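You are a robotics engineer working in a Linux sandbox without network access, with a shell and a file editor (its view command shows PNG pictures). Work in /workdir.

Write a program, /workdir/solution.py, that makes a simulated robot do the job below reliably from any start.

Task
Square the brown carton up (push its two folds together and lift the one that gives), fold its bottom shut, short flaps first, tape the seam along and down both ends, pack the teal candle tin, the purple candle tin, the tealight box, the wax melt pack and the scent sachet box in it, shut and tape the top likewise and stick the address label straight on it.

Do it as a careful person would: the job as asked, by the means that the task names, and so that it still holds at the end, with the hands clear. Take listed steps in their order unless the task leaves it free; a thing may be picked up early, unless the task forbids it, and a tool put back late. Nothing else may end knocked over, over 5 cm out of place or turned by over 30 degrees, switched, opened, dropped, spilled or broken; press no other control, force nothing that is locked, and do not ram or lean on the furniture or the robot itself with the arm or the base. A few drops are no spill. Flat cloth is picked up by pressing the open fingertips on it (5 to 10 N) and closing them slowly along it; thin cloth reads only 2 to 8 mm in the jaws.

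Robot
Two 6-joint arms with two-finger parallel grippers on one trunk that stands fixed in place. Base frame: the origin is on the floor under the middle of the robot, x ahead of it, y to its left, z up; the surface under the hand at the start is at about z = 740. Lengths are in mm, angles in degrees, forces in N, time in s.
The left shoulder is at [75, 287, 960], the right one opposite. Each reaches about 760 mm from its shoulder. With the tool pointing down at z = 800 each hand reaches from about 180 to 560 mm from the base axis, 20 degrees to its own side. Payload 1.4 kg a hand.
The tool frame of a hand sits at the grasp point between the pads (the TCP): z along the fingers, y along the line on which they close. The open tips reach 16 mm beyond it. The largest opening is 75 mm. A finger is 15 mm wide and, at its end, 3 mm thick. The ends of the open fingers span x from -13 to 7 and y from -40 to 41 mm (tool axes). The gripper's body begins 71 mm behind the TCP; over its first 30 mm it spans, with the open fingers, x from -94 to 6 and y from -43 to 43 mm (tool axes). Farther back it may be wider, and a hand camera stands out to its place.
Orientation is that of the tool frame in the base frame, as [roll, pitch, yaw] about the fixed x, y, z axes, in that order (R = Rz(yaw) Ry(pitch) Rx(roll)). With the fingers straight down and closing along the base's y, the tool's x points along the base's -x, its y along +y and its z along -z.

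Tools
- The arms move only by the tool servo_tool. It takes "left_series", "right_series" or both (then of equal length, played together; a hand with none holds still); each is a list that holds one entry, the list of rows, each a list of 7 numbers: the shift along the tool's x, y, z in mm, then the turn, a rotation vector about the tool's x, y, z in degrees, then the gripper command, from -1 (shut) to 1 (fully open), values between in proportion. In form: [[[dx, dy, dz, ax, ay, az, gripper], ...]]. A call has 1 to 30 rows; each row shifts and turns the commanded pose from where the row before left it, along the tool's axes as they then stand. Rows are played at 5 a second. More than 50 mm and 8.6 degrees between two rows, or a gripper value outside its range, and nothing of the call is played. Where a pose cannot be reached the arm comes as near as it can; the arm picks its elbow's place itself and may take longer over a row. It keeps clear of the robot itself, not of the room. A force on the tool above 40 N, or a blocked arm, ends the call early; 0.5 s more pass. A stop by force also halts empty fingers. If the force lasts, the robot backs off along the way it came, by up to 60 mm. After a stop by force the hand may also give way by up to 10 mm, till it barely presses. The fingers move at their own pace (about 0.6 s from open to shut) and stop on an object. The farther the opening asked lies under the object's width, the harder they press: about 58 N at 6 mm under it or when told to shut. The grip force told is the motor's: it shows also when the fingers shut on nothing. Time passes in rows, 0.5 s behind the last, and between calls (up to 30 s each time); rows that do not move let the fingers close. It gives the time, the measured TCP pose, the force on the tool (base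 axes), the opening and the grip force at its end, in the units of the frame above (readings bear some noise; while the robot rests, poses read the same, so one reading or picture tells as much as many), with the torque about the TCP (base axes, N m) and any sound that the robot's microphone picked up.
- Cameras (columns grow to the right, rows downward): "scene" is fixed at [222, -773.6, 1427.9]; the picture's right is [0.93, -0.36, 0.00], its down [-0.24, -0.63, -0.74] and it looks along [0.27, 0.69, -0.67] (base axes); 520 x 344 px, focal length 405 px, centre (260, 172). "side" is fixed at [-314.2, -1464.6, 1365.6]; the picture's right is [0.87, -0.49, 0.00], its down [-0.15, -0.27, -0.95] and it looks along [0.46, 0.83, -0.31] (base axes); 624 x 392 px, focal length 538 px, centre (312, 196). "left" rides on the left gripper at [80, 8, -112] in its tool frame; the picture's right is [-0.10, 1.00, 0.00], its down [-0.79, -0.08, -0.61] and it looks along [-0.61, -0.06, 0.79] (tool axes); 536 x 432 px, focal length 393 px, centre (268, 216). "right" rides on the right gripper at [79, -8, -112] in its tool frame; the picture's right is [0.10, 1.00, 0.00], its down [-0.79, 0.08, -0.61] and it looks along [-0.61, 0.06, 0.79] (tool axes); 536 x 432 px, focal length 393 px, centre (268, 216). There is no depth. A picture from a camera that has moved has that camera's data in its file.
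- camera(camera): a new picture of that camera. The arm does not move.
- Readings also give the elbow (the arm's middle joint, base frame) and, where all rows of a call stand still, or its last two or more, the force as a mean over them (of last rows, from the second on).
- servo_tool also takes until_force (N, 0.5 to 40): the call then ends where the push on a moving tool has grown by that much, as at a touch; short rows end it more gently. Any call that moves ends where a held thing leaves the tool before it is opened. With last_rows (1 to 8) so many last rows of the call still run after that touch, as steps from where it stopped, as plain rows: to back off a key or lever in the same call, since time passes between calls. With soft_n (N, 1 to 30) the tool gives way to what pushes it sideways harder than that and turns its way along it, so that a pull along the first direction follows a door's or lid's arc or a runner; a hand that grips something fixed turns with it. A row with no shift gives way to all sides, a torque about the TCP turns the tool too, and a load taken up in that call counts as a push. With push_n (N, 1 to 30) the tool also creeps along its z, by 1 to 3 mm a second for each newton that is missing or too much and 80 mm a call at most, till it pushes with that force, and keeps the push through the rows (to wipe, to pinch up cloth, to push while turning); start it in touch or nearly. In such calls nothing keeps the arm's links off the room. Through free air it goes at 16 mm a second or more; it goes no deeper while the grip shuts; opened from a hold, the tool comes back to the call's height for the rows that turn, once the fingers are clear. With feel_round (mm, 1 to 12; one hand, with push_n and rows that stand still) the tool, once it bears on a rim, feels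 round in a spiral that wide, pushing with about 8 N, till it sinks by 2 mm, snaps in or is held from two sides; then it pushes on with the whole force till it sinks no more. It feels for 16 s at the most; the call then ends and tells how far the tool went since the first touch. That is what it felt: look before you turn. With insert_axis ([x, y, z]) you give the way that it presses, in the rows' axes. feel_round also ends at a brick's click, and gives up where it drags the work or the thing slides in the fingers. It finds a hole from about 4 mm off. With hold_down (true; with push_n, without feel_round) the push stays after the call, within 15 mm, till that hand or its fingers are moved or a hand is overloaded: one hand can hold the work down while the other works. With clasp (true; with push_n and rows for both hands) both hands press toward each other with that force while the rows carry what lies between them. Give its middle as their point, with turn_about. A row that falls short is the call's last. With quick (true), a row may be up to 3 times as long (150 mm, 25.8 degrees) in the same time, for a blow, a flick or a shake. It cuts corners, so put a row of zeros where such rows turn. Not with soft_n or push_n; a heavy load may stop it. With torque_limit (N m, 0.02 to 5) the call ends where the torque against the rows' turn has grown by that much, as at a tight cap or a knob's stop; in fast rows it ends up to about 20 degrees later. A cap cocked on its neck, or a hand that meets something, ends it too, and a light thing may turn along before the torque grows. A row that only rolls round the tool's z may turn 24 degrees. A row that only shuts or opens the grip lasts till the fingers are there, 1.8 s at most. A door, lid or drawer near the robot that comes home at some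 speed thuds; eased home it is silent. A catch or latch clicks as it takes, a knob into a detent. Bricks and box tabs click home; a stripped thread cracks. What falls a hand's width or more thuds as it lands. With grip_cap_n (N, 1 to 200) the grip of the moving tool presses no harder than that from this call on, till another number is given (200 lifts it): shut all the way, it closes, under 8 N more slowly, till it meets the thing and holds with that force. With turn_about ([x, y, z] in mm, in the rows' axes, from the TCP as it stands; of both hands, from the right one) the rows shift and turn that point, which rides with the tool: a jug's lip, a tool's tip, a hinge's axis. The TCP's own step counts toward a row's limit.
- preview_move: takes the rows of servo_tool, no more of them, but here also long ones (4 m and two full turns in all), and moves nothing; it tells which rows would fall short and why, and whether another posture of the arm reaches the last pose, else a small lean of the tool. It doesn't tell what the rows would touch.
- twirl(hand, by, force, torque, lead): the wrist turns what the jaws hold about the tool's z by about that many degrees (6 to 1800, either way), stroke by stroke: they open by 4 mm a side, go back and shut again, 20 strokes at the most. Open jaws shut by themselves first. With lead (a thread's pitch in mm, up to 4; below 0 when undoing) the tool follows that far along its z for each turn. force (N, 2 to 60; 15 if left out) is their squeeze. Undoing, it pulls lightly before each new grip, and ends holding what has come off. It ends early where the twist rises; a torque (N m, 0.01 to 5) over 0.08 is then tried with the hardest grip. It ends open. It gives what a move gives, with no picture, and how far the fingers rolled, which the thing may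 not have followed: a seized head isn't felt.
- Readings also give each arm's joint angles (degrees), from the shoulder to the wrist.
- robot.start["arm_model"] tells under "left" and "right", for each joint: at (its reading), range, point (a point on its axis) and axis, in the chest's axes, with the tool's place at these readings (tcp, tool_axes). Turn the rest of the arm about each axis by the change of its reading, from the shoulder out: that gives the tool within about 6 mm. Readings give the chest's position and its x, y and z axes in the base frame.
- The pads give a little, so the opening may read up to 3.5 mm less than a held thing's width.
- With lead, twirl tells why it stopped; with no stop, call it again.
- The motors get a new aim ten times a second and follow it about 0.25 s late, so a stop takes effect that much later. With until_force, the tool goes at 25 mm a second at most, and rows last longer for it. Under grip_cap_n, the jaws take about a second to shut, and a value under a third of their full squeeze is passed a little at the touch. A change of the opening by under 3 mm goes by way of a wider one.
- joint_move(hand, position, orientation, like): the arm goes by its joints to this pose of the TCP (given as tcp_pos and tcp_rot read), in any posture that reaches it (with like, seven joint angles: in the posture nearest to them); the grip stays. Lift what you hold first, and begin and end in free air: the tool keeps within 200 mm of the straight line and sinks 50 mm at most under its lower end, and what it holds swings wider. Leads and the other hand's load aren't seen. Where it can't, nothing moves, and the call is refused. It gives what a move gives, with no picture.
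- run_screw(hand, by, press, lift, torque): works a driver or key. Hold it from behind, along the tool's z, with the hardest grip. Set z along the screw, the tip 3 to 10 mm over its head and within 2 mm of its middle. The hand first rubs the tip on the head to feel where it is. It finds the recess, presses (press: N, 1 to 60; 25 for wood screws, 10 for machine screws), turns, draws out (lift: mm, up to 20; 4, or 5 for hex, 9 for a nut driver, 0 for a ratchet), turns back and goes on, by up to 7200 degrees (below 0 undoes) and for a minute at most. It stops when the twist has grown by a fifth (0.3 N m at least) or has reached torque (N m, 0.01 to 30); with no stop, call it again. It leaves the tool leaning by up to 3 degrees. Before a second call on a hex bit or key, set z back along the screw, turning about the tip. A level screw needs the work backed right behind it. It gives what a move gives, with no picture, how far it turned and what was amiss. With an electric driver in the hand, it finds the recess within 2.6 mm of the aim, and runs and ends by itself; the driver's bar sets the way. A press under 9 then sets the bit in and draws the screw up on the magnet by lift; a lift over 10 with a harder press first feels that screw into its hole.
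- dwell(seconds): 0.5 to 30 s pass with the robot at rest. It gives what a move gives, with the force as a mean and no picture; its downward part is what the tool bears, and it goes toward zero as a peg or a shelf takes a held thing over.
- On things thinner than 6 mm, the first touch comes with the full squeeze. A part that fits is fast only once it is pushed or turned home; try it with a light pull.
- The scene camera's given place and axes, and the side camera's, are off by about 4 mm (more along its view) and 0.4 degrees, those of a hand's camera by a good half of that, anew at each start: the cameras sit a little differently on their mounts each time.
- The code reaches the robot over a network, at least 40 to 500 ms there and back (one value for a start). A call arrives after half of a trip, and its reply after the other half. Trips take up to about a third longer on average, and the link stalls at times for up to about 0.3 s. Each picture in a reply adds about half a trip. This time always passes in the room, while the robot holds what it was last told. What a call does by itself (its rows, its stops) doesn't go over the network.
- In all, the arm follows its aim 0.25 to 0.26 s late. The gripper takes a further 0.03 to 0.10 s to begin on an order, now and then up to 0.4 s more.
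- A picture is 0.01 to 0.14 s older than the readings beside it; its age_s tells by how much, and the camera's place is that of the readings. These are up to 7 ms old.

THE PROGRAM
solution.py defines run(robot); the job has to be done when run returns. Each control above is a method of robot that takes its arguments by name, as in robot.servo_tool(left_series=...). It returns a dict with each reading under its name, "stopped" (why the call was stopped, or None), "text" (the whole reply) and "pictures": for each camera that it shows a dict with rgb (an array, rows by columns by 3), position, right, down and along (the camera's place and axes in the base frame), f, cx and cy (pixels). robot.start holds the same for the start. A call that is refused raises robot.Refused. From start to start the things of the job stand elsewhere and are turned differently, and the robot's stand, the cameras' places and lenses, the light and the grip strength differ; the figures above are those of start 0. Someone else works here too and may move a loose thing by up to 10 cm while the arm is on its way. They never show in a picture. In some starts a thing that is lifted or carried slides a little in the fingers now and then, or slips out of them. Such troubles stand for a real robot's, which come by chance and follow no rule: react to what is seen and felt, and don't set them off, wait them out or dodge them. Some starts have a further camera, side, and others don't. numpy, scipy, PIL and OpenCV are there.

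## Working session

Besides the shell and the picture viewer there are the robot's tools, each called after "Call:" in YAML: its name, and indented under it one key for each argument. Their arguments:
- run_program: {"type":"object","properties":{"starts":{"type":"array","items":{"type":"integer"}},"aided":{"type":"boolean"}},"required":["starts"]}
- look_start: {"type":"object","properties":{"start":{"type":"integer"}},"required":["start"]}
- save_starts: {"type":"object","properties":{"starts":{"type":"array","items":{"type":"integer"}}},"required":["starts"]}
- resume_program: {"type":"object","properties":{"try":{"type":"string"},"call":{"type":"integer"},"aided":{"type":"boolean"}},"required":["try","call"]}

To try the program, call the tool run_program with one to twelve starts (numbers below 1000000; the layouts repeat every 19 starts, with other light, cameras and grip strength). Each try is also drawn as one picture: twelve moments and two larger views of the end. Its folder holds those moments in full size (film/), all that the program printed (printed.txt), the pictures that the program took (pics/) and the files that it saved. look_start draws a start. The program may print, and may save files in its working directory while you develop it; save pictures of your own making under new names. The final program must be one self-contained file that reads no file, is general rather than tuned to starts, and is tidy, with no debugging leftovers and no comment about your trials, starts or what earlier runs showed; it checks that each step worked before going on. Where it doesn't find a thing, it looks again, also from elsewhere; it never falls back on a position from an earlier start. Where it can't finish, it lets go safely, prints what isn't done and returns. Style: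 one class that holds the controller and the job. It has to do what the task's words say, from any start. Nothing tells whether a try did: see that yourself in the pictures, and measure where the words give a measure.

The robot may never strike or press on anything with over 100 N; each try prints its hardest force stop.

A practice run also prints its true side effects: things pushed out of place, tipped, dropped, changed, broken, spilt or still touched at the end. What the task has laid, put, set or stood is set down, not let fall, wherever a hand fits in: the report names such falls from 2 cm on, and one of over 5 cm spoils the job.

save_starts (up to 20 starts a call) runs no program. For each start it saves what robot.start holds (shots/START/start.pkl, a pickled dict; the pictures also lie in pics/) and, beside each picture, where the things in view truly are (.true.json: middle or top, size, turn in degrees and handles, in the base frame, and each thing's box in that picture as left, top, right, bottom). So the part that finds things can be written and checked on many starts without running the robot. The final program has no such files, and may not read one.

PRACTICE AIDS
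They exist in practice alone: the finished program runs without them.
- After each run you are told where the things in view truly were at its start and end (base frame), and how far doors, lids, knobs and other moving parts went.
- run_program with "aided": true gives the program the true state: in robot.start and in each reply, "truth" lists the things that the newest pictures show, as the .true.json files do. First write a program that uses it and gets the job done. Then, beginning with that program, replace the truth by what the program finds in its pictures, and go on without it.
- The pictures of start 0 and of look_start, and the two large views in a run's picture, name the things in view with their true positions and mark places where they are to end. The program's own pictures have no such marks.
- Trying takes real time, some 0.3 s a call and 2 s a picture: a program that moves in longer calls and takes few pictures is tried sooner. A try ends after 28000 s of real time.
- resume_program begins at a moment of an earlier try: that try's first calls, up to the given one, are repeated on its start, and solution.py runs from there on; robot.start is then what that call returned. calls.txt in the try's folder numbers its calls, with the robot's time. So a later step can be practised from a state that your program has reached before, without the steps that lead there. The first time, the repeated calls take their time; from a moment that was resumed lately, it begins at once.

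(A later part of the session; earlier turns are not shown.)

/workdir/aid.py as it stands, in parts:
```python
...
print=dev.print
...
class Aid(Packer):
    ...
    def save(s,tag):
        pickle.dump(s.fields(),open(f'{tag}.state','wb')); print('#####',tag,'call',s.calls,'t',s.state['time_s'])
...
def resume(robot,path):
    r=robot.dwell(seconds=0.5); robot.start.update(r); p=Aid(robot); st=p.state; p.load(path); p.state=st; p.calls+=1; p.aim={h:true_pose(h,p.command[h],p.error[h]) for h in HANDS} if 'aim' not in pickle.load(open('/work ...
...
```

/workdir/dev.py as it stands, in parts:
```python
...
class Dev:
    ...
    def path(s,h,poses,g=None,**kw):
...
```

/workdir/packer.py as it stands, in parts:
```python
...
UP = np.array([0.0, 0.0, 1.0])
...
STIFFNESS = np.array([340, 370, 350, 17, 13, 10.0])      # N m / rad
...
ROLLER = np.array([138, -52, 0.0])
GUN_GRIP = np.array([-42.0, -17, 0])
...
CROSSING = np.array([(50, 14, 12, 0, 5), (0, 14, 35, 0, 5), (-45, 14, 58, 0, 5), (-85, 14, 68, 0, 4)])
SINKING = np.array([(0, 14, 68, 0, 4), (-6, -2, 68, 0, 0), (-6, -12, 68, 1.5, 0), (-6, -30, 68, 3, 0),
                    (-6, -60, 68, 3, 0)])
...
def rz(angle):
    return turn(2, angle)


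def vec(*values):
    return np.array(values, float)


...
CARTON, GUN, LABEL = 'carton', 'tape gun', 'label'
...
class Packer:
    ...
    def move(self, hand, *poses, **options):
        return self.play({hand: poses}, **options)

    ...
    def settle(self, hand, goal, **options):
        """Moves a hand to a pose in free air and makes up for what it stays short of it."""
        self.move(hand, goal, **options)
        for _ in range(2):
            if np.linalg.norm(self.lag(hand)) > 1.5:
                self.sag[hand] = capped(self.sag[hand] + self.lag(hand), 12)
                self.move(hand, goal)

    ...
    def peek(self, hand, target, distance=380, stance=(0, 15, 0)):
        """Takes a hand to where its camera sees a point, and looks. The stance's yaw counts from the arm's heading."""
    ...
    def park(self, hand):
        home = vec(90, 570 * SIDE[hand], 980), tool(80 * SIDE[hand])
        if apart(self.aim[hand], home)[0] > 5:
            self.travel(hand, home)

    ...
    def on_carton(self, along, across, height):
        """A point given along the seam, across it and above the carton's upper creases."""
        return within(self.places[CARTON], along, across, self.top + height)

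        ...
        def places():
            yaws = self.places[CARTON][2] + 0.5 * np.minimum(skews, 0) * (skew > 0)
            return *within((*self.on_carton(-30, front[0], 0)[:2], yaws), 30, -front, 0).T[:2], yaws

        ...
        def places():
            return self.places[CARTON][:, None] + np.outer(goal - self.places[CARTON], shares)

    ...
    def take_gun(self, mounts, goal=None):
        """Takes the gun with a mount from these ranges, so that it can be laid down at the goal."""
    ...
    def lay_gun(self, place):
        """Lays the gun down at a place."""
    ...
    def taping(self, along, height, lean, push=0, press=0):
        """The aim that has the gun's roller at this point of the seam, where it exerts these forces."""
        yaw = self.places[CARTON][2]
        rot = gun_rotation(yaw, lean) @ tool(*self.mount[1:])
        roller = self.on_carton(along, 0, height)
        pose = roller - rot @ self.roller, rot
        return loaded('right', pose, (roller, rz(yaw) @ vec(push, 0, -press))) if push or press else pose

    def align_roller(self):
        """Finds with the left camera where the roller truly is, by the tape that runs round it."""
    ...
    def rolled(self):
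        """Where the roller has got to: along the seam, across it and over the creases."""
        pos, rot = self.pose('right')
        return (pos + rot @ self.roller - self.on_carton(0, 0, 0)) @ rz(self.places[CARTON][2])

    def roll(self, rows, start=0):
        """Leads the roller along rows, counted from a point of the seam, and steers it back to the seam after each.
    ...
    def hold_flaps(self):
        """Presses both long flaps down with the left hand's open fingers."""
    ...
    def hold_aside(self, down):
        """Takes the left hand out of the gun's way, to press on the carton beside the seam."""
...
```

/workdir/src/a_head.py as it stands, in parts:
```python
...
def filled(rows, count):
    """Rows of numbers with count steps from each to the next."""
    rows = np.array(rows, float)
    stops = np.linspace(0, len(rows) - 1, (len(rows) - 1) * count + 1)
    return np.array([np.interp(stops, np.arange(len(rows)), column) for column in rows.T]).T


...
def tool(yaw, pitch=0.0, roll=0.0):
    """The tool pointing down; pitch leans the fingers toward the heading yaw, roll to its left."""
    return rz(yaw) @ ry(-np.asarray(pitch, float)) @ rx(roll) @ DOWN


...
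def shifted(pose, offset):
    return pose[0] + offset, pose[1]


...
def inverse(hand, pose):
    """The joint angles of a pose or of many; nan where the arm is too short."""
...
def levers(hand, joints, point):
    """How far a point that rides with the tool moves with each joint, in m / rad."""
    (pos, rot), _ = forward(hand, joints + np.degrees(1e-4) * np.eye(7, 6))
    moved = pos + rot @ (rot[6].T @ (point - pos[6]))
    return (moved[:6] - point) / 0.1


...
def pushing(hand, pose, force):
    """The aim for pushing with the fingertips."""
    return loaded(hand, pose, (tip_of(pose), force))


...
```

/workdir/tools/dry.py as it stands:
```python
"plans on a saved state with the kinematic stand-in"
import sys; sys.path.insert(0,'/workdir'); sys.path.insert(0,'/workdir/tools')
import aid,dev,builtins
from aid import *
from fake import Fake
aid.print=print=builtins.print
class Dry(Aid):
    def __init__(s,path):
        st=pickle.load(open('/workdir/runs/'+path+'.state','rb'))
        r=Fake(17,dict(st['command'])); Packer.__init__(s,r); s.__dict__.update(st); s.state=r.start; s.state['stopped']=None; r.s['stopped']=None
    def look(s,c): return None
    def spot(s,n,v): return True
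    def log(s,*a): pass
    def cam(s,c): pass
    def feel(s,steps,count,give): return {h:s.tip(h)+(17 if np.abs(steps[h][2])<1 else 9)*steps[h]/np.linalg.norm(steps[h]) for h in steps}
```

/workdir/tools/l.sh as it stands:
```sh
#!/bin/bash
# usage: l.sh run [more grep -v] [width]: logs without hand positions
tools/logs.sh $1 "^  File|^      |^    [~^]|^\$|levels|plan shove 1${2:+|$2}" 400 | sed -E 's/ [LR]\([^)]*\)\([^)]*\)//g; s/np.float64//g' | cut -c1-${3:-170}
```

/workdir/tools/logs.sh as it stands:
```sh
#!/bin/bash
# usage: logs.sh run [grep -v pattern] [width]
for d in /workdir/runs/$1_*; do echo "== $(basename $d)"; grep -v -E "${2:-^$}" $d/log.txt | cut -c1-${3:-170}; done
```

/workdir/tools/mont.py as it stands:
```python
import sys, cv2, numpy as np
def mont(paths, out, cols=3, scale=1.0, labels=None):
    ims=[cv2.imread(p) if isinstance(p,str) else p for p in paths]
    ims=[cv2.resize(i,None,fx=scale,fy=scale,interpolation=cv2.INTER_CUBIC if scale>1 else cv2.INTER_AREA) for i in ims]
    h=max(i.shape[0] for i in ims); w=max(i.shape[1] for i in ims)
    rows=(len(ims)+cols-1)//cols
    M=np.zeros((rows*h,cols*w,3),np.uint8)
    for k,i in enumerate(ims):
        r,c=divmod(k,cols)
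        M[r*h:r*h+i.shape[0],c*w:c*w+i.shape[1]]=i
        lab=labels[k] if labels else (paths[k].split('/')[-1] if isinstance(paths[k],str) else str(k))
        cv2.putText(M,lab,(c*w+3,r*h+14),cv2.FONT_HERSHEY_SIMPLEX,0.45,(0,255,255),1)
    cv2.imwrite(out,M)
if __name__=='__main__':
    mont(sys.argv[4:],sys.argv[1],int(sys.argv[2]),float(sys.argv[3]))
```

Call:
resume_program:
  try: "062_start17"
  call: 241
  aided: true

```text
start 17: the program ran to its end; ended at 642 s after 90 calls; force stops 0; side effects: none; picture: runs/065_start17/film.png
truly, at the start (base frame, mm): brown carton middle [523.0, -275.0, 742.0], turned -90.0 degrees; candle tin middle [574.0, -93.0, 759.0], turned 18.0 degrees; brown carton inside top [478.0, -275.0, 818.0], turned -90.0 degrees; candle tin middle [519.0, 170.0, 759.0], turned 50.0 degrees; tealight box middle [378.0, 59.0, 758.0], turned 87.0 degrees; wax melt pack middle [459.0, -36.0, 752.0], turned -107.0 degrees; scent sachet box middle [629.0, 112.0, 751.0], turned 145.0 degrees; address label middle [666.0, -40.0, 815.0], turned -90.0 degrees; brown carton left bottom flap middle [438.0, -245.0, 748.0], turned to 0.0 degrees (shut 90.0, open 0.0); brown carton front bottom flap middle [434.0, -275.0, 742.0], turned to 0.0 degrees (shut 90.0, open 0.0); brown carton left wall middle [523.0, -245.0, 748.0], turned to 2.0 degrees (shut 90.0, open 0.0); brown carton back bottom flap middle [434.0, -425.0, 751.0], turned to 0.0 degrees (shut 90.0, open 0.0); brown carton left top flap middle [608.0, -245.0, 748.0], turned to 0.0 degrees (shut 90.0, open 0.0); brown carton right bottom flap middle [438.0, -455.0, 744.0], turned to -0.0 degrees (shut 90.0, open 0.0); brown carton back wall middle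 [523.0, -425.0, 751.0], turned to 178.0 degrees (shut 90.0, open 0.0); brown carton front top flap middle [612.0, -275.0, 742.0], turned to 0.0 degrees (shut 90.0, open 0.0)
truly, at the end (base frame, mm): brown carton middle [379.0, -177.0, 866.0], turned -61.0 degrees; candle tin middle [564.0, 274.0, 759.0], turned 19.0 degrees; candle tin middle [519.0, 170.0, 759.0], turned 50.0 degrees; scent sachet box middle [629.0, 112.0, 751.0], turned 145.0 degrees; address label middle [666.0, -40.0, 815.0], turned -90.0 degrees; brown carton right bottom flap middle [477.0, -198.0, 914.0], turned to 88.5 degrees (shut 90.0, open 0.0); brown carton right wall middle [496.0, -231.0, 866.0], turned to 91.7 degrees (shut 90.0, open 0.0); brown carton front bottom flap middle [405.0, -162.0, 940.0], turned to 53.3 degrees (shut 90.0, open 0.0); brown carton right top flap middle [496.0, -231.0, 782.0], turned to -0.0 degrees (shut 90.0, open 0.0); brown carton back bottom flap middle [484.0, -113.0, 940.0], turned to 53.3 degrees (shut 90.0, open 0.0); brown carton front top flap middle [379.0, -176.0, 778.0], turned to 1.4 degrees (shut 90.0, open 0.0); brown carton left bottom flap middle [413.0, -76.0, 908.0], turned to 97.3 degrees (shut 90.0, open 0.0); brown carton back wall middle [511.0, -98.0, 866.0], turned to 88.3 degrees (shut 90.0, open 0.0); red tape gun middle [392.0, -622.0, 769.0], turned 30.0 degrees; brown carton left wall middle [393.0, -44.0, 866.0], turned to 91.7 degrees (shut 90.0, open 0.0); brown carton back top flap middle [511.0, -98.0, 778.0], turned to -0.1 degrees (shut 90.0, open 0.0)
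truly, parts that move: brown carton left bottom flap turns from 90 (shut) to 0 (open) degrees: 0 at the start, 0 to 97.4 on the way, 97.3 at the end; brown carton front bottom flap turns from 90 (shut) to 0 (open) degrees: 0 at the start, 0 to 90.3 on the way, 53.3 at the end; brown carton left wall turns from 90 (shut) to 0 (open) degrees: 2 at the start, 2 to 92.4 on the way, 91.7 at the end; brown carton back bottom flap turns from 90 (shut) to 0 (open) degrees: 0 at the start, 0 to 90.3 on the way, 53.3 at the end; brown carton left top flap turns from 90 (shut) to 0 (open) degrees: 0 at the start, 0 to 0 on the way, 0 at the end; brown carton right bottom flap turns from 90 (shut) to 0 (open) degrees: -0 at the start, -0 to 90.1 on the way, 88.5 at the end; brown carton back wall turns from 90 (shut) to 0 (open) degrees: 178 at the start, 87.6 to 178 on the way, 88.3 at the end; brown carton front top flap turns from 90 (shut) to 0 (open) degrees: 0 at the start, 0 to 2.1 on the way, 1.4 at the end
```

```bash
cd /workdir && tools/l.sh 065 | sed -E 's/ (lbf|rbf|kw|lw|rw)=[0-9]+//g' | tail -48; ls runs/065_start17/pics/*.png; python3 tools/mont.py view/a.png 3 1 $(ls runs/065_start17/pics/*.png | tail -5) runs/065_start17/film/06*
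```

```text
267 roll [127.5 -58.    0.   -0.5   0. ] [120.  -2. -59.] [ 1.4  1.3 -3. ]  C(373 -164 866)y-62t90 G(528 -289 1002)t90 fbf=90 kbf=89
268 roll [120. -58.   0.  -1.   0.] [117.  -0. -58.] [ 1.6 -1.2 -5.6]  C(373 -164 866)y-62t90 G(527 -285 1004)t90 fbf=90 kbf=89
269 roll [120. -58.   0.  -2.   0.] [116.   0. -58.] [ 3.  -0.3 -4.7]  C(373 -164 866)y-62t90 G(527 -285 1004)t90 fbf=90 kbf=89
270 roll [120. -58.   0.  -3.   0.] [115.   0. -58.] [-0.1 -1.6 -4.6]  C(373 -164 866)y-62t90 G(527 -285 1004)t90 fbf=90 kbf=89
271 roll [115. -45.   0.  -3.   0.] [113.   2. -45.] [ 3.1 -0.  -4.9]  C(373 -164 867)y-62t90 G(527 -282 1017)t90 fbf=90 kbf=89
272 roll [115. -32.   0.  -3.   0.] [113.   1. -32.] [ 3.7  1.4 -4.2]  C(372 -163 867)y-62t90 G(526 -282 1030)t90 fbf=90 kbf=89
273 roll [115.  -24.    0.   -2.2   0. ] [113.   1. -24.] [ 1.6 -0.4 -5.7]  C(372 -163 867)y-62t90 G(525 -282 1038)t90 fbf=90 kbf=89
274 roll [115.  -16.    0.   -1.5   0. ] [114.   0. -16.] [ 0.3 -1.1 -6.9]  C(372 -163 867)y-62t90 G(524 -282 1046)t90 fbf=90 kbf=89
275 roll [115.   -7.    0.   -1.4   0. ] [114.   0.  -8.] [ 1.4  0.1 -5.5]  C(372 -163 867)y-62t90 G(524 -282 1054)t90 fbf=90 kbf=89
276 roll [115.    2.    0.   -1.2   0. ] [110.  -0.   3.] [-0.1 -0.4 -5. ]  C(372 -163 867)y-62t90 G(523 -280 1065)t90 fbf=90 kbf=89
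277 roll [113.    6.    1.   -1.1   0.5] [108.  -0.   7.] [-0.1 -1.3 -5.2]  C(372 -163 867)y-62t90 G(521 -276 1070)t90 fbf=90 kbf=89
278 roll [111.  10.   2.  -1.   1.] [103.  -1.  11.] [ 2.7  1.7 -2.7]  C(372 -163 867)y-62t90 G(518 -270 1074)t90 fbf=90 kbf=89
279 roll [106.5  12.    3.5  -0.5   2.5] [101.  -2.  10.] [ 1.8  2.1 -0.7]  C(373 -164 867)y-62t90 G(514 -264 1076)t90 fbf=90 kbf=89
280 roll [102.  14.   5.   0.   4.] [98. -4. 10.] [ 1.9  1.5 -1.5]  C(373 -164 867)y-62t90 G(510 -258 1076)t89 fbf=90 kbf=89
281 roll [73.5 14.   8.5  0.   4.5] [71. -4.  9.] [ 1.5  1.9 -2.2]  C(373 -164 866)y-62t90 G(494 -225 1078)t89 fbf=90 kbf=90
282 roll [45. 14. 12.  0.  5.] [43. -1.  8.] [ 0.7 -1.  -2. ]  C(373 -164 866)y-62t90 G(477 -190 1079)t89 fbf=90 kbf=90
282 plan hold_aside 0.66 [-85. -17.  28. -57.] 1.5s
286 roll [25.  14.  23.5  0.   5. ] [21. -1.  7.] [ 0.1  1.1 -1. ]  C(373 -164 866)y-62t90 G(453 -143 1081)t89 fbf=90 kbf=90
287 roll [ 0. 14. 35.  0.  5.] [-2.  0.  8.] [ 1.8 -2.5 -2.3]  C(373 -164 866)y-62t90 G(427 -94 1076)t89 fbf=90 kbf=90
288 roll [-22.5  14.   46.5   0.    5. ] [-24.   4.   8.] [ 1.9 -1.9 -1.7]  C(373 -164 866)y-62t90 G(404 -49 1066)t89 fbf=90 kbf=90
289 roll [-45.  14.  58.   0.   5.] [-47.   6.   9.] [ 1.4 -0.6  0.1]  C(373 -164 866)y-62t90 G(381 -6 1051)t90 fbf=90 kbf=90
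  sound 290 snap
290 roll [-65.   14.   63.    0.    4.5] [-67.   6.   9.] [ 1.3 -2.4 -1.7] snap C(373 -164 866)y-62t90 G(365 20 1042)t90 fbf=90 kbf=90
291 roll [-90.  14.  68.   0.   4.] [-93.   3.  10.] [ 2.1 -2.4 -2.1]  C(373 -164 866)y-62t90 G(346 49 1033)t90 fbf=90 kbf=90
292 roll [-94.  14.  68.   0.   4.] [-98.   3.  10.] [ 2.7 -1.8 -1.3]  C(373 -164 866)y-62t90 G(343 53 1034)t91 fbf=90 kbf=90
293 roll [-98.  14.  68.   0.   4.] [-102.    2.   10.] [ 2.3 -1.3 -1.9]  C(373 -164 866)y-62t90 G(340 56 1034)t91 fbf=90 kbf=90
294 roll [-102.   14.   68.    0.    4.] [-106.    2.   11.] [ 2.  -1.9 -2.3]  C(373 -164 866)y-62t90 G(338 59 1034)t91 fbf=90 kbf=90
295 roll [-106.   14.   68.    0.    4.] [-116.    3.    3.] [ 1.9 -2.  -3.8] rip C(373 -164 866)y-62t90 G(333 65 1031)t92 fbf=55 kbf=90
296 roll [-109.    6.   68.    0.    2.] [-116.    1.    1.] [-0.4  0.8 -3. ]  C(373 -164 866)y-62t90 G(331 67 1026)t91 fbf=53 kbf=90
297 roll [-112.   -2.   68.    0.    0.] [-115.    1.    1.] [-2.6  1.6 -2.4]  C(373 -164 866)y-62t90 G(329 69 1023)t91 fbf=53 kbf=90
298 roll [-112.    -7.    68.     0.8    0. ] [-115.    0.    0.] [-1.8 -0.6 -0.7]  C(373 -164 866)y-62t90 G(327 71 1020)t91 fbf=53 kbf=90
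299 roll [-112.   -12.    68.     1.5    0. ] [-114.   -0.   -7.] [-2.5 -0.6 -2.3] rip C(374 -167 866)y-62t90 G(327 70 1014)t91 fbf=53 kbf=90
300 roll [-112.   -21.    68.     2.2    0. ] [-113.   -1.  -13.] [-4.   1.1 -0.5]  C(375 -170 866)y-62t90 G(327 70 1006)t91 fbf=53 kbf=90
301 roll [-112.  -30.   68.    3.    0.] [-110.   -4.  -22.] [-2.6 -0.1 -1.8]  C(378 -174 866)y-62t90 G(328 67 996)t90 fbf=53 kbf=90
302 roll [-112.  -45.   68.    3.    0.] [-110.   -3.  -37.] [-4.4 -0.7 -1.6]  C(378 -175 866)y-62t90 G(329 67 981)t91 fbf=53 kbf=90
303 roll [-112.  -60.   68.    3.    0.] [-110.   -1.  -53.] [-2.9 -0.2 -2.5]  C(378 -175 866)y-62t90 G(331 67 965)t91 fbf=53 kbf=90
305 roll [-112.   -60.    63.2    3.     0. ] [-110.   -1.  -54.] [-4.7  1.7 -4.8]  C(379 -175 866)y-62t90 G(334 60 973)t91 fbf=53 kbf=90
306 roll [-112.   -60.    58.4    3.     0. ] [-110.    1.  -55.] [-5.1  0.3 -4.7]  C(379 -175 866)y-62t90 G(340 52 981)t91 fbf=53 kbf=90
307 roll [-112.   -60.    53.6    3.     0. ] [-110.    1.  -54.] [-6.1  2.1 -5.2]  C(379 -175 866)y-62t90 G(345 44 990)t91 fbf=53 kbf=90
308 roll [-112.   -60.    48.8    3.     0. ] [-110.    1.  -54.] [-6.4  1.  -4.3]  C(379 -175 866)y-62t90 G(350 34 997)t91 fbf=53 kbf=90
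309 roll [-112.  -60.   44.    3.    0.] [-111.    1.  -54.] [-4.8  1.3 -3.5]  C(379 -175 866)y-62t90 G(355 25 1002)t91 fbf=53 kbf=90
310 roll [-112.   -60.    39.2    3.     0. ] [-110.    1.  -53.] [-7.1  2.8 -3.3]  C(379 -176 866)y-62t90 G(360 16 1009)t91 fbf=64 kbf=90
311 roll [-112.   -60.    34.4    3.     0. ] [-113.    3.  -52.] [-7.5  2.2 -1.9]  C(379 -176 866)y-62t90 G(366 6 1014)t92 fbf=73 kbf=90
  sound 312 snap
312 roll [-112.   -60.    29.6    3.     0. ] [-115.    3.  -51.] [-4.8 -0.1 -2.6] snap C(379 -176 866)y-62t90 G(371 -4 1019)t92 fbf=79 kbf=90
  !! 313 right row 12 (row 12: the arm would meet the other arm; short by 4.0 mm and 1.0 degrees) gap 25 balls -3,-30
314 taped C(379 -177 866)y-61t90 G(321 78 1033)t91 fbf=53 kbf=53
##### taped call 325 t 623.1
runs/065_start17/pics/290_scene.png
runs/065_start17/pics/297_left.png
runs/065_start17/pics/299_right.png
runs/065_start17/pics/309_left.png
runs/065_start17/pics/351_scene.png
runs/065_start17/pics/374_scene.png
runs/065_start17/pics/376_left.png
runs/065_start17/pics/379_right.png
```

View /workdir/view/a.png

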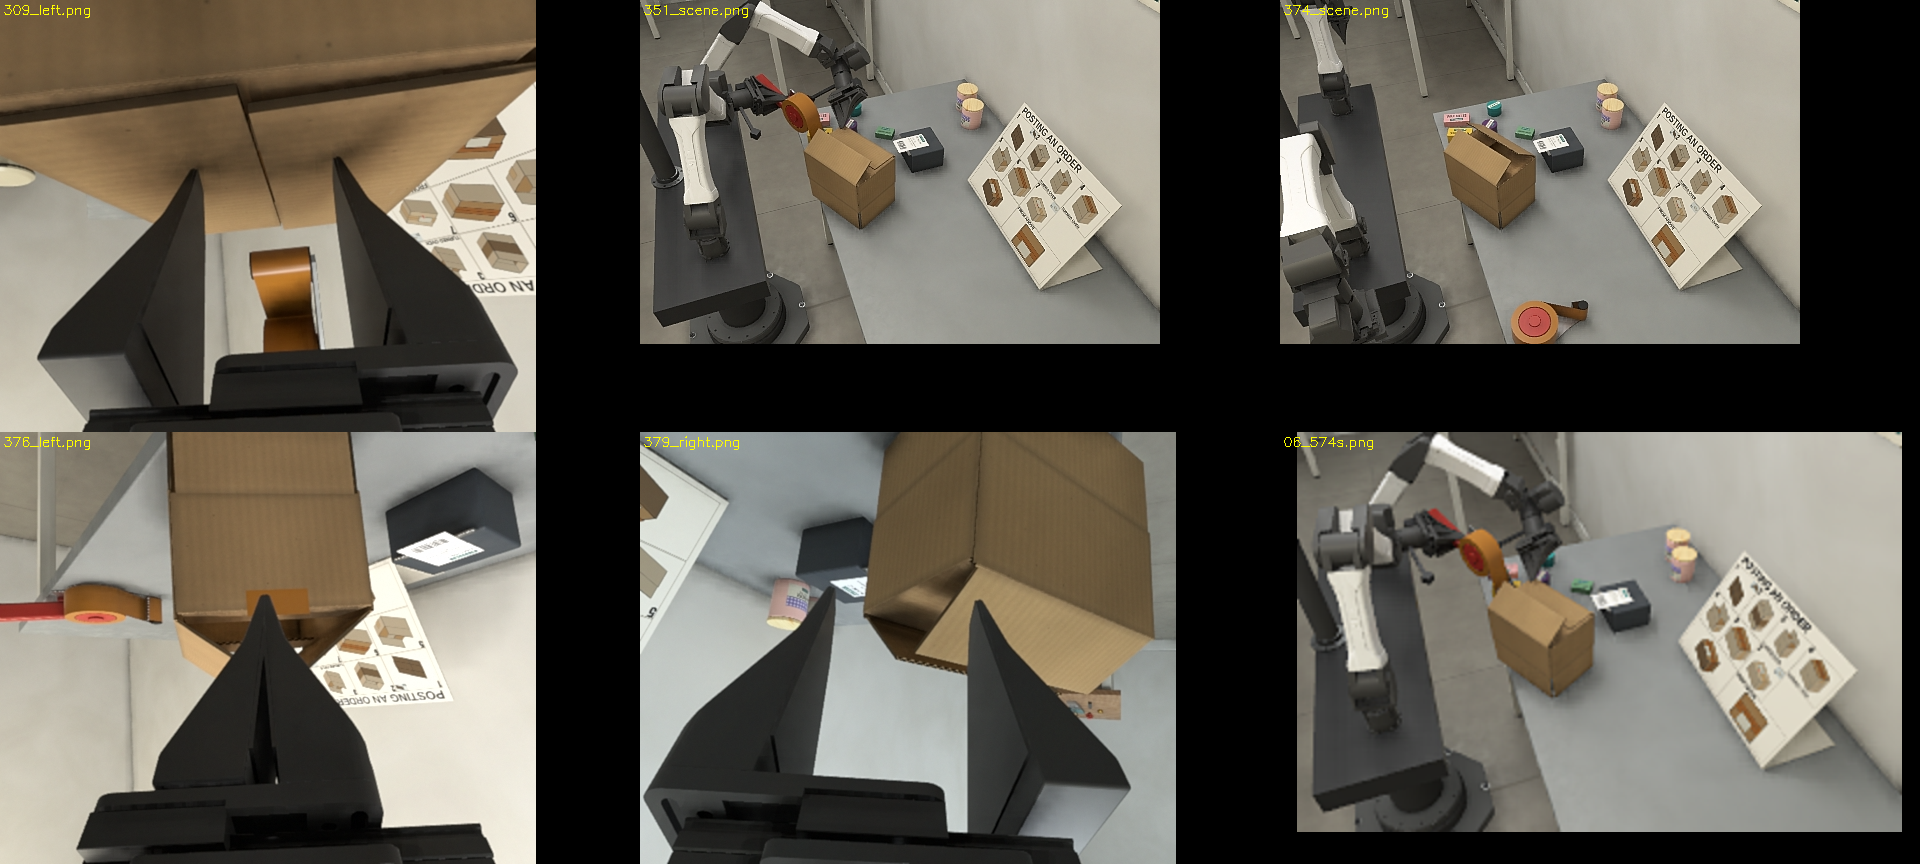

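```bash
cd /workdir && tail -n +290 runs/064_start17/calls.txt | head -12 | cut -c1-250; tools/l.sh 065 | sed -E 's/ (lbf|rbf|kw|lw|rw)=[0-9]+//g' | head -14; ls runs/065_start17/film; python3 - <<'E'
import cv2,sys,glob
sys.path.insert(0,'tools')
from mont import mont
f=sorted(glob.glob('runs/065_start17/film/*'))
a=[cv2.resize(cv2.imread(f[k])[20:260,120:400],None,fx=2,fy=2,interpolation=cv2.INTER_CUBIC) for k in(3,4,5)]
mont(a,'view/a.png',3,1,[f[k] for k in (3,4,5)])
E
```

```text
290 563.5 s servo_tool
291 564.4 s servo_tool
292 565.4 s servo_tool
293 566.5 s servo_tool
294 567.8 s servo_tool
295 569.1 s servo_tool
296 570.5 s servo_tool
297 570.7 s camera
298 572.0 s servo_tool
299 573.1 s servo_tool
300 574.4 s servo_tool
301 575.5 s servo_tool
== 065_start17
242 plan hold_flaps 1.00 [ 40. -60.] 0.0s
246 spot carton (438 -125 -61) moved (-7 1 4) 0.97 0.98 err (-6 5 1)
253 seam 1.0 0.6 0.128 0.005 C(373 -164 866)y-62t90 fbf=90 kbf=89
253 down C(373 -164 866)y-62t90 fbf=90 kbf=89
253 plan take_gun 1.00 [-42. 180. -15.] 0.1s
255 spot tape gun (405 -604 33) moved (-9 -4 -1) 1.00 0.62 err (9 16 1)
259 gun 21.7 C(373 -164 866)y-62t90 fbf=90 kbf=89
264 roller 2.5 39.2 C(373 -164 866)y-62t90 G(533 -309 1082)t90 fbf=90 kbf=89
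266 roll [135. -58.   0.   0.   0.] [132.  -4. -59.] [ 2.4  1.6 -3.7]  C(373 -164 866)y-62t90 G(532 -299 1003)t90 fbf=90 kbf=89
267 roll [127.5 -58.    0.   -0.5   0. ] [120.  -2. -59.] [ 1.4  1.3 -3. ]  C(373 -164 866)y-62t90 G(528 -289 1002)t90 fbf=90 kbf=89
268 roll [120. -58.   0.  -1.   0.] [117.  -0. -58.] [ 1.6 -1.2 -5.6]  C(373 -164 866)y-62t90 G(527 -285 1004)t90 fbf=90 kbf=89
269 roll [120. -58.   0.  -2.   0.] [116.   0. -58.] [ 3.  -0.3 -4.7]  C(373 -164 866)y-62t90 G(527 -285 1004)t90 fbf=90 kbf=89
270 roll [120. -58.   0.  -3.   0.] [115.   0. -58.] [-0.1 -1.6 -4.6]  C(373 -164 866)y-62t90 G(527 -285 1004)t90 fbf=90 kbf=89
00_471s.png
01_489s.png
02_489s.png
03_516s.png
04_545s.png
05_574s.png
06_574s.png
07_577s.png
08_612s.png
09_623s.png
10_623s.png
11_642s.png
```

View /workdir/view/a.png

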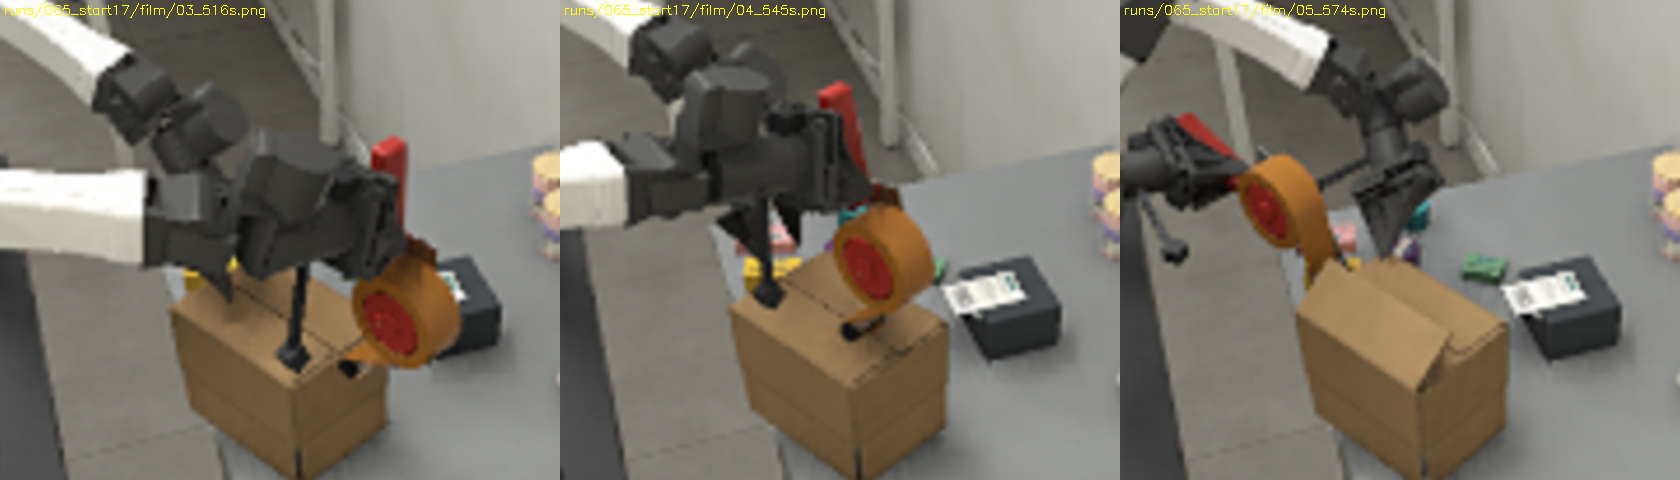

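```bash
cd /workdir && cat > tools/t.py <<'E'
import sys; sys.path.insert(0,'/workdir/tools')
from dry import *
np.set_printoptions(precision=2)
p=Dry('064_start17/taped')
p.mount=vec(-42,180,-15); p.roller=(ROLLER - GUN_GRIP) @ tool(*p.mount[1:])
R=rz(p.places[CARTON][2])
def K(a,h,l):
    pose=p.taping(a,h,l); L=levers('right',inverse('right',pose),p.on_carton(a,0,h))@R
    return np.linalg.inv(1000*L.T@(L/STIFFNESS[:,None]))
for tag,row,got in (('064',(120,-55,0,-5,0),(113,-1,-55)),('064',(120,-20,0,-5,-1),(114,2,-21)),('064',(78,14,8,-2,5),(57,2,5)),('064',(0,14,20,-2,5),(-19,3,5)),('064',(-60,14,35,-2,5),(-78,7,6)),
   ('065',(115,-45,0,-3,0),(113,2,-45)),('065',(73,14,8,0,4.5),(71,-4,9)),('065',(0,14,35,0,5),(-2,0,8)),('065',(-94,14,68,0,4),(-98,3,10)),('065',(-112,-12,68,1.5,0),(-114,0,-7)),('065',(-112,-45,68,3,0),(-110,-3,-37))):
    k=K(*row[:3]); print(tag,row,vec(row[3],0,-row[4])+k@(vec(row[0],0,row[1])-got),'C',np.linalg.inv(k).round(1).tolist())
E
python3 tools/t.py
cat > solution.py <<'E'
import sys; sys.path.insert(0,'/workdir')
from aid import *
@main
def run(robot):
    p=resume(robot,'062_start17/ready')
    p.down=p.hold_flaps()
    p.take_gun([(-43, -42, -41), (179, 180, 181), (-16, -15, -14)])
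    p.align_roller()
    p.settle('right', p.taping(145, -68, 0), step=15)
    p.save('wall')
    p.roll([(130,-68,0,0,0),(120,-68,0,0,0),(115,-68,0,-2,0)])
    z=-68
    for f in (3,3.5,4,4.5,5):
        p.roll([(115,z,0,-f,0),(115,z+12,0,-f,0)]); z+=12; p.cam('scene')
E
```

```text
064 (120, -55, 0, -5, 0) [-4.35  0.31 -0.47] C [[10.4, 1.9, 0.7], [1.9, 3.6, 2.9], [0.7, 2.9, 2.9]]
064 (120, -20, 0, -5, -1) [-3.8  -5.4   6.31] C [[10.4, 1.8, 0.6], [1.8, 3.5, 2.8], [0.6, 2.8, 2.9]]
064 (78, 14, 8, -2, 5) [ -0.4  -14.25  11.27] C [[9.6, 1.0, 1.2], [1.0, 4.5, 3.7], [1.2, 3.7, 3.7]]
064 (0, 14, 20, -2, 5) [ -2.77 -10.2    7.25] C [[8.6, -1.4, 0.9], [-1.4, 5.0, 3.8], [0.9, 3.8, 4.0]]
064 (-60, 14, 35, -2, 5) [-3.69 -6.69  2.22] C [[8.4, -3.3, 1.4], [-3.3, 3.8, 1.8], [1.4, 1.8, 3.1]]
065 (115, -45, 0, -3, 0) [-2.38 -3.62  3.46] C [[10.4, 1.9, 0.7], [1.9, 3.6, 2.9], [0.7, 2.9, 2.9]]
065 (73, 14, 8, 0, 4.5) [ 0.01 -1.41 -1.72] C [[9.5, 1.0, 1.2], [1.0, 4.5, 3.7], [1.2, 3.7, 3.7]]
065 (0, 14, 35, 0, 5) [-3.98 -6.94  2.85] C [[7.8, -3.0, 1.6], [-3.0, 4.5, 2.5], [1.6, 2.5, 3.8]]
065 (-94, 14, 68, 0, 4) [-0.13 -0.66 -3.1 ] C [[4.7, -3.4, 2.6], [-3.4, 4.1, -0.9], [2.6, -0.9, 4.2]]
065 (-112, -12, 68, 1.5, 0) [ 6.19  3.15 -3.51] C [[4.7, -3.4, 2.7], [-3.4, 4.0, -0.9], [2.7, -0.9, 4.2]]
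065 (-112, -45, 68, 3, 0) [ 7.3   3.5  -3.91] C [[4.8, -3.4, 2.7], [-3.4, 4.0, -0.9], [2.7, -0.9, 4.2]]
```

Call:
resume_program:
  try: "062_start17"
  call: 241
  aided: true

```text
start 17: the program ran to its end; ended at 536 s after 43 calls; force stops 0; side effects: pk carton back bottom is still touched; pk carton front bottom is still touched; pk gun is still touched; picture: runs/066_start17/film.png
truly, at the start (base frame, mm): brown carton middle [523.0, -275.0, 742.0], turned -90.0 degrees; candle tin middle [574.0, -93.0, 759.0], turned 18.0 degrees; brown carton inside top [478.0, -275.0, 818.0], turned -90.0 degrees; candle tin middle [519.0, 170.0, 759.0], turned 50.0 degrees; tealight box middle [378.0, 59.0, 758.0], turned 87.0 degrees; wax melt pack middle [459.0, -36.0, 752.0], turned -107.0 degrees; scent sachet box middle [629.0, 112.0, 751.0], turned 145.0 degrees; address label middle [666.0, -40.0, 815.0], turned -90.0 degrees; brown carton left bottom flap middle [438.0, -245.0, 748.0], turned to 0.0 degrees (shut 90.0, open 0.0); brown carton front bottom flap middle [434.0, -275.0, 742.0], turned to 0.0 degrees (shut 90.0, open 0.0); brown carton left wall middle [523.0, -245.0, 748.0], turned to 2.0 degrees (shut 90.0, open 0.0); brown carton back bottom flap middle [434.0, -425.0, 751.0], turned to 0.0 degrees (shut 90.0, open 0.0); brown carton left top flap middle [608.0, -245.0, 748.0], turned to 0.0 degrees (shut 90.0, open 0.0); brown carton right bottom flap middle [438.0, -455.0, 744.0], turned to -0.0 degrees (shut 90.0, open 0.0); brown carton back wall middle [523.0, -425.0, 751.0], turned to 178.0 degrees (shut 90.0, open 0.0); brown carton front top flap middle [612.0, -275.0, 742.0], turned to 0.0 degrees (shut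 90.0, open 0.0)
truly, at the end (base frame, mm): brown carton middle [373.0, -162.0, 867.0], turned -62.0 degrees; brown carton inside top [439.0, -125.0, 912.0], turned -62.0 degrees; address label middle [666.0, -40.0, 815.0], turned -90.0 degrees; brown carton left bottom flap middle [407.0, -68.0, 908.0], turned to 97.3 degrees (shut 90.0, open 0.0); red tape gun middle [525.0, -281.0, 1050.0], turned 124.0 degrees; brown carton front bottom flap middle [405.0, -143.0, 918.0], turned to 90.3 degrees (shut 90.0, open 0.0); brown carton back bottom flap middle [476.0, -112.0, 919.0], turned to 89.5 degrees (shut 90.0, open 0.0); brown carton left wall middle [391.0, -34.0, 866.0], turned to 87.4 degrees (shut 90.0, open 0.0); brown carton back wall middle [511.0, -95.0, 868.0], turned to 92.6 degrees (shut 90.0, open 0.0); brown carton right bottom flap middle [475.0, -187.0, 916.0], turned to 90.1 degrees (shut 90.0, open 0.0); brown carton left top flap middle [392.0, -35.0, 781.0], turned to 0.0 degrees (shut 90.0, open 0.0); brown carton right wall middle [492.0, -222.0, 870.0], turned to 87.4 degrees (shut 90.0, open 0.0); brown carton front top flap middle [375.0, -163.0, 779.0], turned to 1.4 degrees (shut 90.0, open 0.0); brown carton right top flap middle [493.0, -224.0, 785.0], turned to -0.0 degrees (shut 90.0, open 0.0); label feeder middle [699.0, -40.0, 777.0], turned -90.0 degrees
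truly, parts that move: brown carton left bottom flap turns from 90 (shut) to 0 (open) degrees: 0 at the start, 0 to 97.4 on the way, 97.3 at the end; brown carton front bottom flap turns from 90 (shut) to 0 (open) degrees: 0 at the start, 0 to 90.3 on the way, 90.3 at the end; brown carton left wall turns from 90 (shut) to 0 (open) degrees: 2 at the start, 2 to 87.4 on the way, 87.4 at the end; brown carton back bottom flap turns from 90 (shut) to 0 (open) degrees: 0 at the start, 0 to 89.5 on the way, 89.5 at the end; brown carton left top flap turns from 90 (shut) to 0 (open) degrees: 0 at the start, 0 to 0 on the way, 0 at the end; brown carton right bottom flap turns from 90 (shut) to 0 (open) degrees: -0 at the start, -0 to 90.1 on the way, 90.1 at the end; brown carton back wall turns from 90 (shut) to 0 (open) degrees: 178 at the start, 92.6 to 178 on the way, 92.6 at the end; brown carton front top flap turns from 90 (shut) to 0 (open) degrees: 0 at the start, 0 to 2.1 on the way, 1.4 at the end
```

```bash
cd /workdir && tools/l.sh 066 | sed -E 's/ (lbf|rbf|kw|lw|rw|fbf|kbf)=[0-9]+//g' | tail -15; python3 - <<'E'
import cv2,sys,glob
sys.path.insert(0,'tools')
from mont import mont
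f=sorted(glob.glob('runs/066_start17/pics/*scene.png'))[-5:]
a=[cv2.resize(cv2.imread(k)[130:235,190:290],None,fx=3.5,fy=3.5,interpolation=cv2.INTER_CUBIC) for k in f]
mont(a,'view/a.png',5)
E
```

```text
265 roller -0.5 39.2 C(374 -164 866)y-62t90 G(535 -307 1084)t90
##### wall call 266 t 520.4
267 roll [130. -68.   0.   0.   0.] [127.  -4. -69.] [ 1.7  1.9 -3.8]  C(374 -164 866)y-62t90 G(529 -294 992)t90
268 roll [120. -68.   0.   0.   0.] [118.  -2. -69.] [ 2.   2.3 -3.5]  C(374 -164 866)y-62t90 G(526 -285 993)t90
269 roll [115. -68.   0.  -2.   0.] [115.  -0. -69.] [ 4.   2.2 -3. ]  C(374 -164 866)y-62t90 G(525 -283 993)t90
270 roll [115. -68.   0.  -3.   0.] [114.  -0. -68.] [ 1.2 -2.5 -5.1]  C(374 -164 866)y-62t90 G(525 -283 994)t90
271 roll [115. -56.   0.  -3.   0.] [115.   0. -59.] [ 2.  -0.2 -6.3]  C(374 -164 866)y-62t90 G(526 -283 1003)t90
273 roll [115.  -56.    0.   -3.5   0. ] [114.   1. -57.] [ 1.7 -0.8 -5.3]  C(374 -163 867)y-62t90 G(526 -283 1005)t90
274 roll [115.  -44.    0.   -3.5   0. ] [113.  -0. -46.] [ 2.9 -1.4 -6.3]  C(374 -163 867)y-62t90 G(525 -283 1016)t90
276 roll [115. -44.   0.  -4.   0.] [113.  -0. -45.] [ 6.   2.  -4.3] rip C(374 -163 867)y-62t90 G(525 -283 1017)t90
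277 roll [115. -32.   0.  -4.   0.] [113.   0. -34.] [ 3.7  0.6 -7.1]  C(374 -163 867)y-62t90 G(525 -283 1027)t90
279 roll [115.  -32.    0.   -4.5   0. ] [112.  -1. -32.] [ 2.4 -1.9 -6.6] rip C(373 -163 867)y-62t90 G(524 -283 1029)t90
280 roll [115.  -20.    0.   -4.5   0. ] [111.  -1. -22.] [ 3.2 -1.4 -5.2]  C(373 -162 867)y-62t90 G(524 -283 1039)t90
282 roll [115. -20.   0.  -5.   0.] [110.  -1. -22.] [ 4.9 -0.6 -5.4]  C(373 -162 867)y-62t90 G(524 -282 1039)t90
283 roll [115.  -8.   0.  -5.   0.] [110.   0. -11.] [ 4.8 -0.7 -6.2] rip C(373 -162 867)y-62t90 G(525 -281 1050)t90
```

View /workdir/view/a.png

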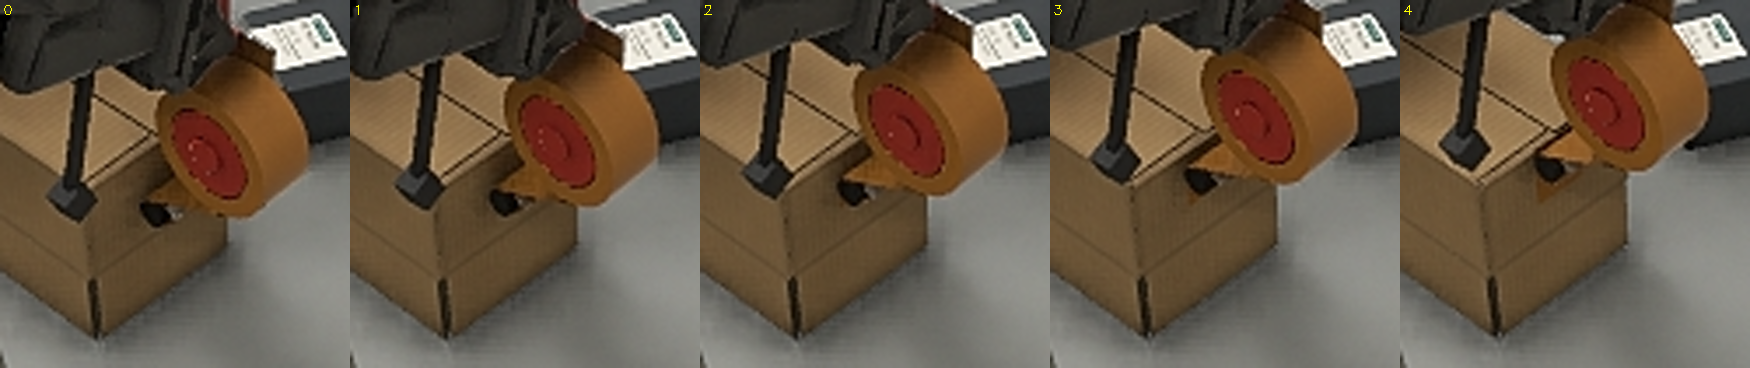

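```bash
cd /workdir && cat > solution.py <<'E'
import sys; sys.path.insert(0,'/workdir')
from aid import *
@main
def run(robot):
    p=resume(robot,'066_start17/wall')
    p.roll([(130,-62,0,0,0),(120,-62,0,-1,0),(120,-62,0,-3,0)])
    near=p.rolled()[0]-120
    RISING = np.array([(120, -62, 0, -5, 0), (120, -45, 0, -5, 0), (120, -25, 0, -2.5, 0), (120, -12, 0, -1.5, 0), (120, 2, 0, -1.2, 0),
                   (116, 10, 2, -1, 1.5), (107, 14, 5, 0, 5), (50, 14, 12, 0, 6)])
    p.roll(filled(RISING,2),near); p.cam('scene')
    p.holding.add('right'); aside=p.hold_aside(p.down); p.holding.remove('right')
    p.move('left',pushing('left',aside,-18*UP-2*rz(p.places[CARTON][2])[:,0]))
    p.roll(filled(CROSSING+(0,0,0,0,1), 2)[1:])
    level = p.rolled()[2]
    for edge in range(-90, -140, -4):
        p.roll(SINKING[:1]+(0,0,0,0,1), edge)
        if p.rolled()[2] < level - 4: break
    S=np.array([(0, 14, 68, 0, 5), (-6, -2, 68, 0, 0), (-6, -12, 68, 2, 0), (-6, -30, 68, 3, 0),(-6, -80, 68, 3, 0)])
    p.roll(filled(S, 2)[1:], edge)
    p.roll(filled([(-6,-80,68,3,0),(-6,-80,20,3,0)], 8)[1:], edge)
    p.move('right', p.taping(-150, -75, 45), step=12)
    p.move('left', aside, shifted(aside, 40 * UP), step=15); p.holding.clear(); p.park('left'); p.lay_gun(p.places[GUN])
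    p.park('right'); p.save('taped'); p.cam('scene')
    p.peek('left',p.on_carton(-107,0,-20),300,(0,45,0)); p.park('left'); p.peek('right',p.on_carton(107,0,-20),300,(50,40,0))
E
```

```text
(no output)
```

Call:
resume_program:
  try: "066_start17"
  call: 266
  aided: true

```text
start 17: the program ran to its end; ended at 648 s after 68 calls; force stops 0; side effects: none; picture: runs/067_start17/film.png
truly, at the start (base frame, mm): brown carton middle [523.0, -275.0, 742.0], turned -90.0 degrees; candle tin middle [574.0, -93.0, 759.0], turned 18.0 degrees; brown carton inside top [478.0, -275.0, 818.0], turned -90.0 degrees; candle tin middle [519.0, 170.0, 759.0], turned 50.0 degrees; tealight box middle [378.0, 59.0, 758.0], turned 87.0 degrees; wax melt pack middle [459.0, -36.0, 752.0], turned -107.0 degrees; scent sachet box middle [629.0, 112.0, 751.0], turned 145.0 degrees; address label middle [666.0, -40.0, 815.0], turned -90.0 degrees; brown carton left bottom flap middle [438.0, -245.0, 748.0], turned to 0.0 degrees (shut 90.0, open 0.0); brown carton front bottom flap middle [434.0, -275.0, 742.0], turned to 0.0 degrees (shut 90.0, open 0.0); brown carton left wall middle [523.0, -245.0, 748.0], turned to 2.0 degrees (shut 90.0, open 0.0); brown carton back bottom flap middle [434.0, -425.0, 751.0], turned to 0.0 degrees (shut 90.0, open 0.0); brown carton left top flap middle [608.0, -245.0, 748.0], turned to 0.0 degrees (shut 90.0, open 0.0); brown carton right bottom flap middle [438.0, -455.0, 744.0], turned to -0.0 degrees (shut 90.0, open 0.0); brown carton back wall middle [523.0, -425.0, 751.0], turned to 178.0 degrees (shut 90.0, open 0.0); brown carton front top flap middle [612.0, -275.0, 742.0], turned to 0.0 degrees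 (shut 90.0, open 0.0)
truly, at the end (base frame, mm): brown carton middle [385.0, -170.0, 866.0], turned -58.0 degrees; candle tin middle [564.0, 274.0, 759.0], turned 19.0 degrees; candle tin middle [519.0, 170.0, 759.0], turned 50.0 degrees; scent sachet box middle [629.0, 112.0, 751.0], turned 145.0 degrees; address label middle [666.0, -40.0, 815.0], turned -90.0 degrees; brown carton right bottom flap middle [490.0, -189.0, 913.0], turned to 89.8 degrees (shut 90.0, open 0.0); brown carton right wall middle [509.0, -222.0, 866.0], turned to 87.5 degrees (shut 90.0, open 0.0); brown carton front bottom flap middle [418.0, -149.0, 917.0], turned to 90.1 degrees (shut 90.0, open 0.0); brown carton right top flap middle [509.0, -222.0, 782.0], turned to -0.0 degrees (shut 90.0, open 0.0); brown carton back bottom flap middle [486.0, -114.0, 917.0], turned to 90.1 degrees (shut 90.0, open 0.0); brown carton front top flap middle [385.0, -170.0, 778.0], turned to 0.3 degrees (shut 90.0, open 0.0); brown carton left bottom flap middle [414.0, -74.0, 908.0], turned to 97.3 degrees (shut 90.0, open 0.0); brown carton back wall middle [519.0, -93.0, 866.0], turned to 92.5 degrees (shut 90.0, open 0.0); red tape gun middle [392.0, -619.0, 769.0], turned 31.0 degrees; brown carton left wall middle [395.0, -41.0, 866.0], turned to 87.5 degrees (shut 90.0, open 0.0); brown carton back top flap middle [518.0, -94.0, 778.0], turned to 1.4 degrees (shut 90.0, open 0.0)
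truly, parts that move: brown carton left bottom flap turns from 90 (shut) to 0 (open) degrees: 0 at the start, 0 to 97.4 on the way, 97.3 at the end; brown carton front bottom flap turns from 90 (shut) to 0 (open) degrees: 0 at the start, 0 to 90.3 on the way, 90.1 at the end; brown carton left wall turns from 90 (shut) to 0 (open) degrees: 2 at the start, 2 to 87.5 on the way, 87.5 at the end; brown carton back bottom flap turns from 90 (shut) to 0 (open) degrees: 0 at the start, 0 to 90.1 on the way, 90.1 at the end; brown carton left top flap turns from 90 (shut) to 0 (open) degrees: 0 at the start, 0 to 0 on the way, 0 at the end; brown carton right bottom flap turns from 90 (shut) to 0 (open) degrees: -0 at the start, -0 to 90.2 on the way, 89.8 at the end; brown carton back wall turns from 90 (shut) to 0 (open) degrees: 178 at the start, 92.5 to 178 on the way, 92.5 at the end; brown carton front top flap turns from 90 (shut) to 0 (open) degrees: 0 at the start, 0 to 2.1 on the way, 0.3 at the end
```

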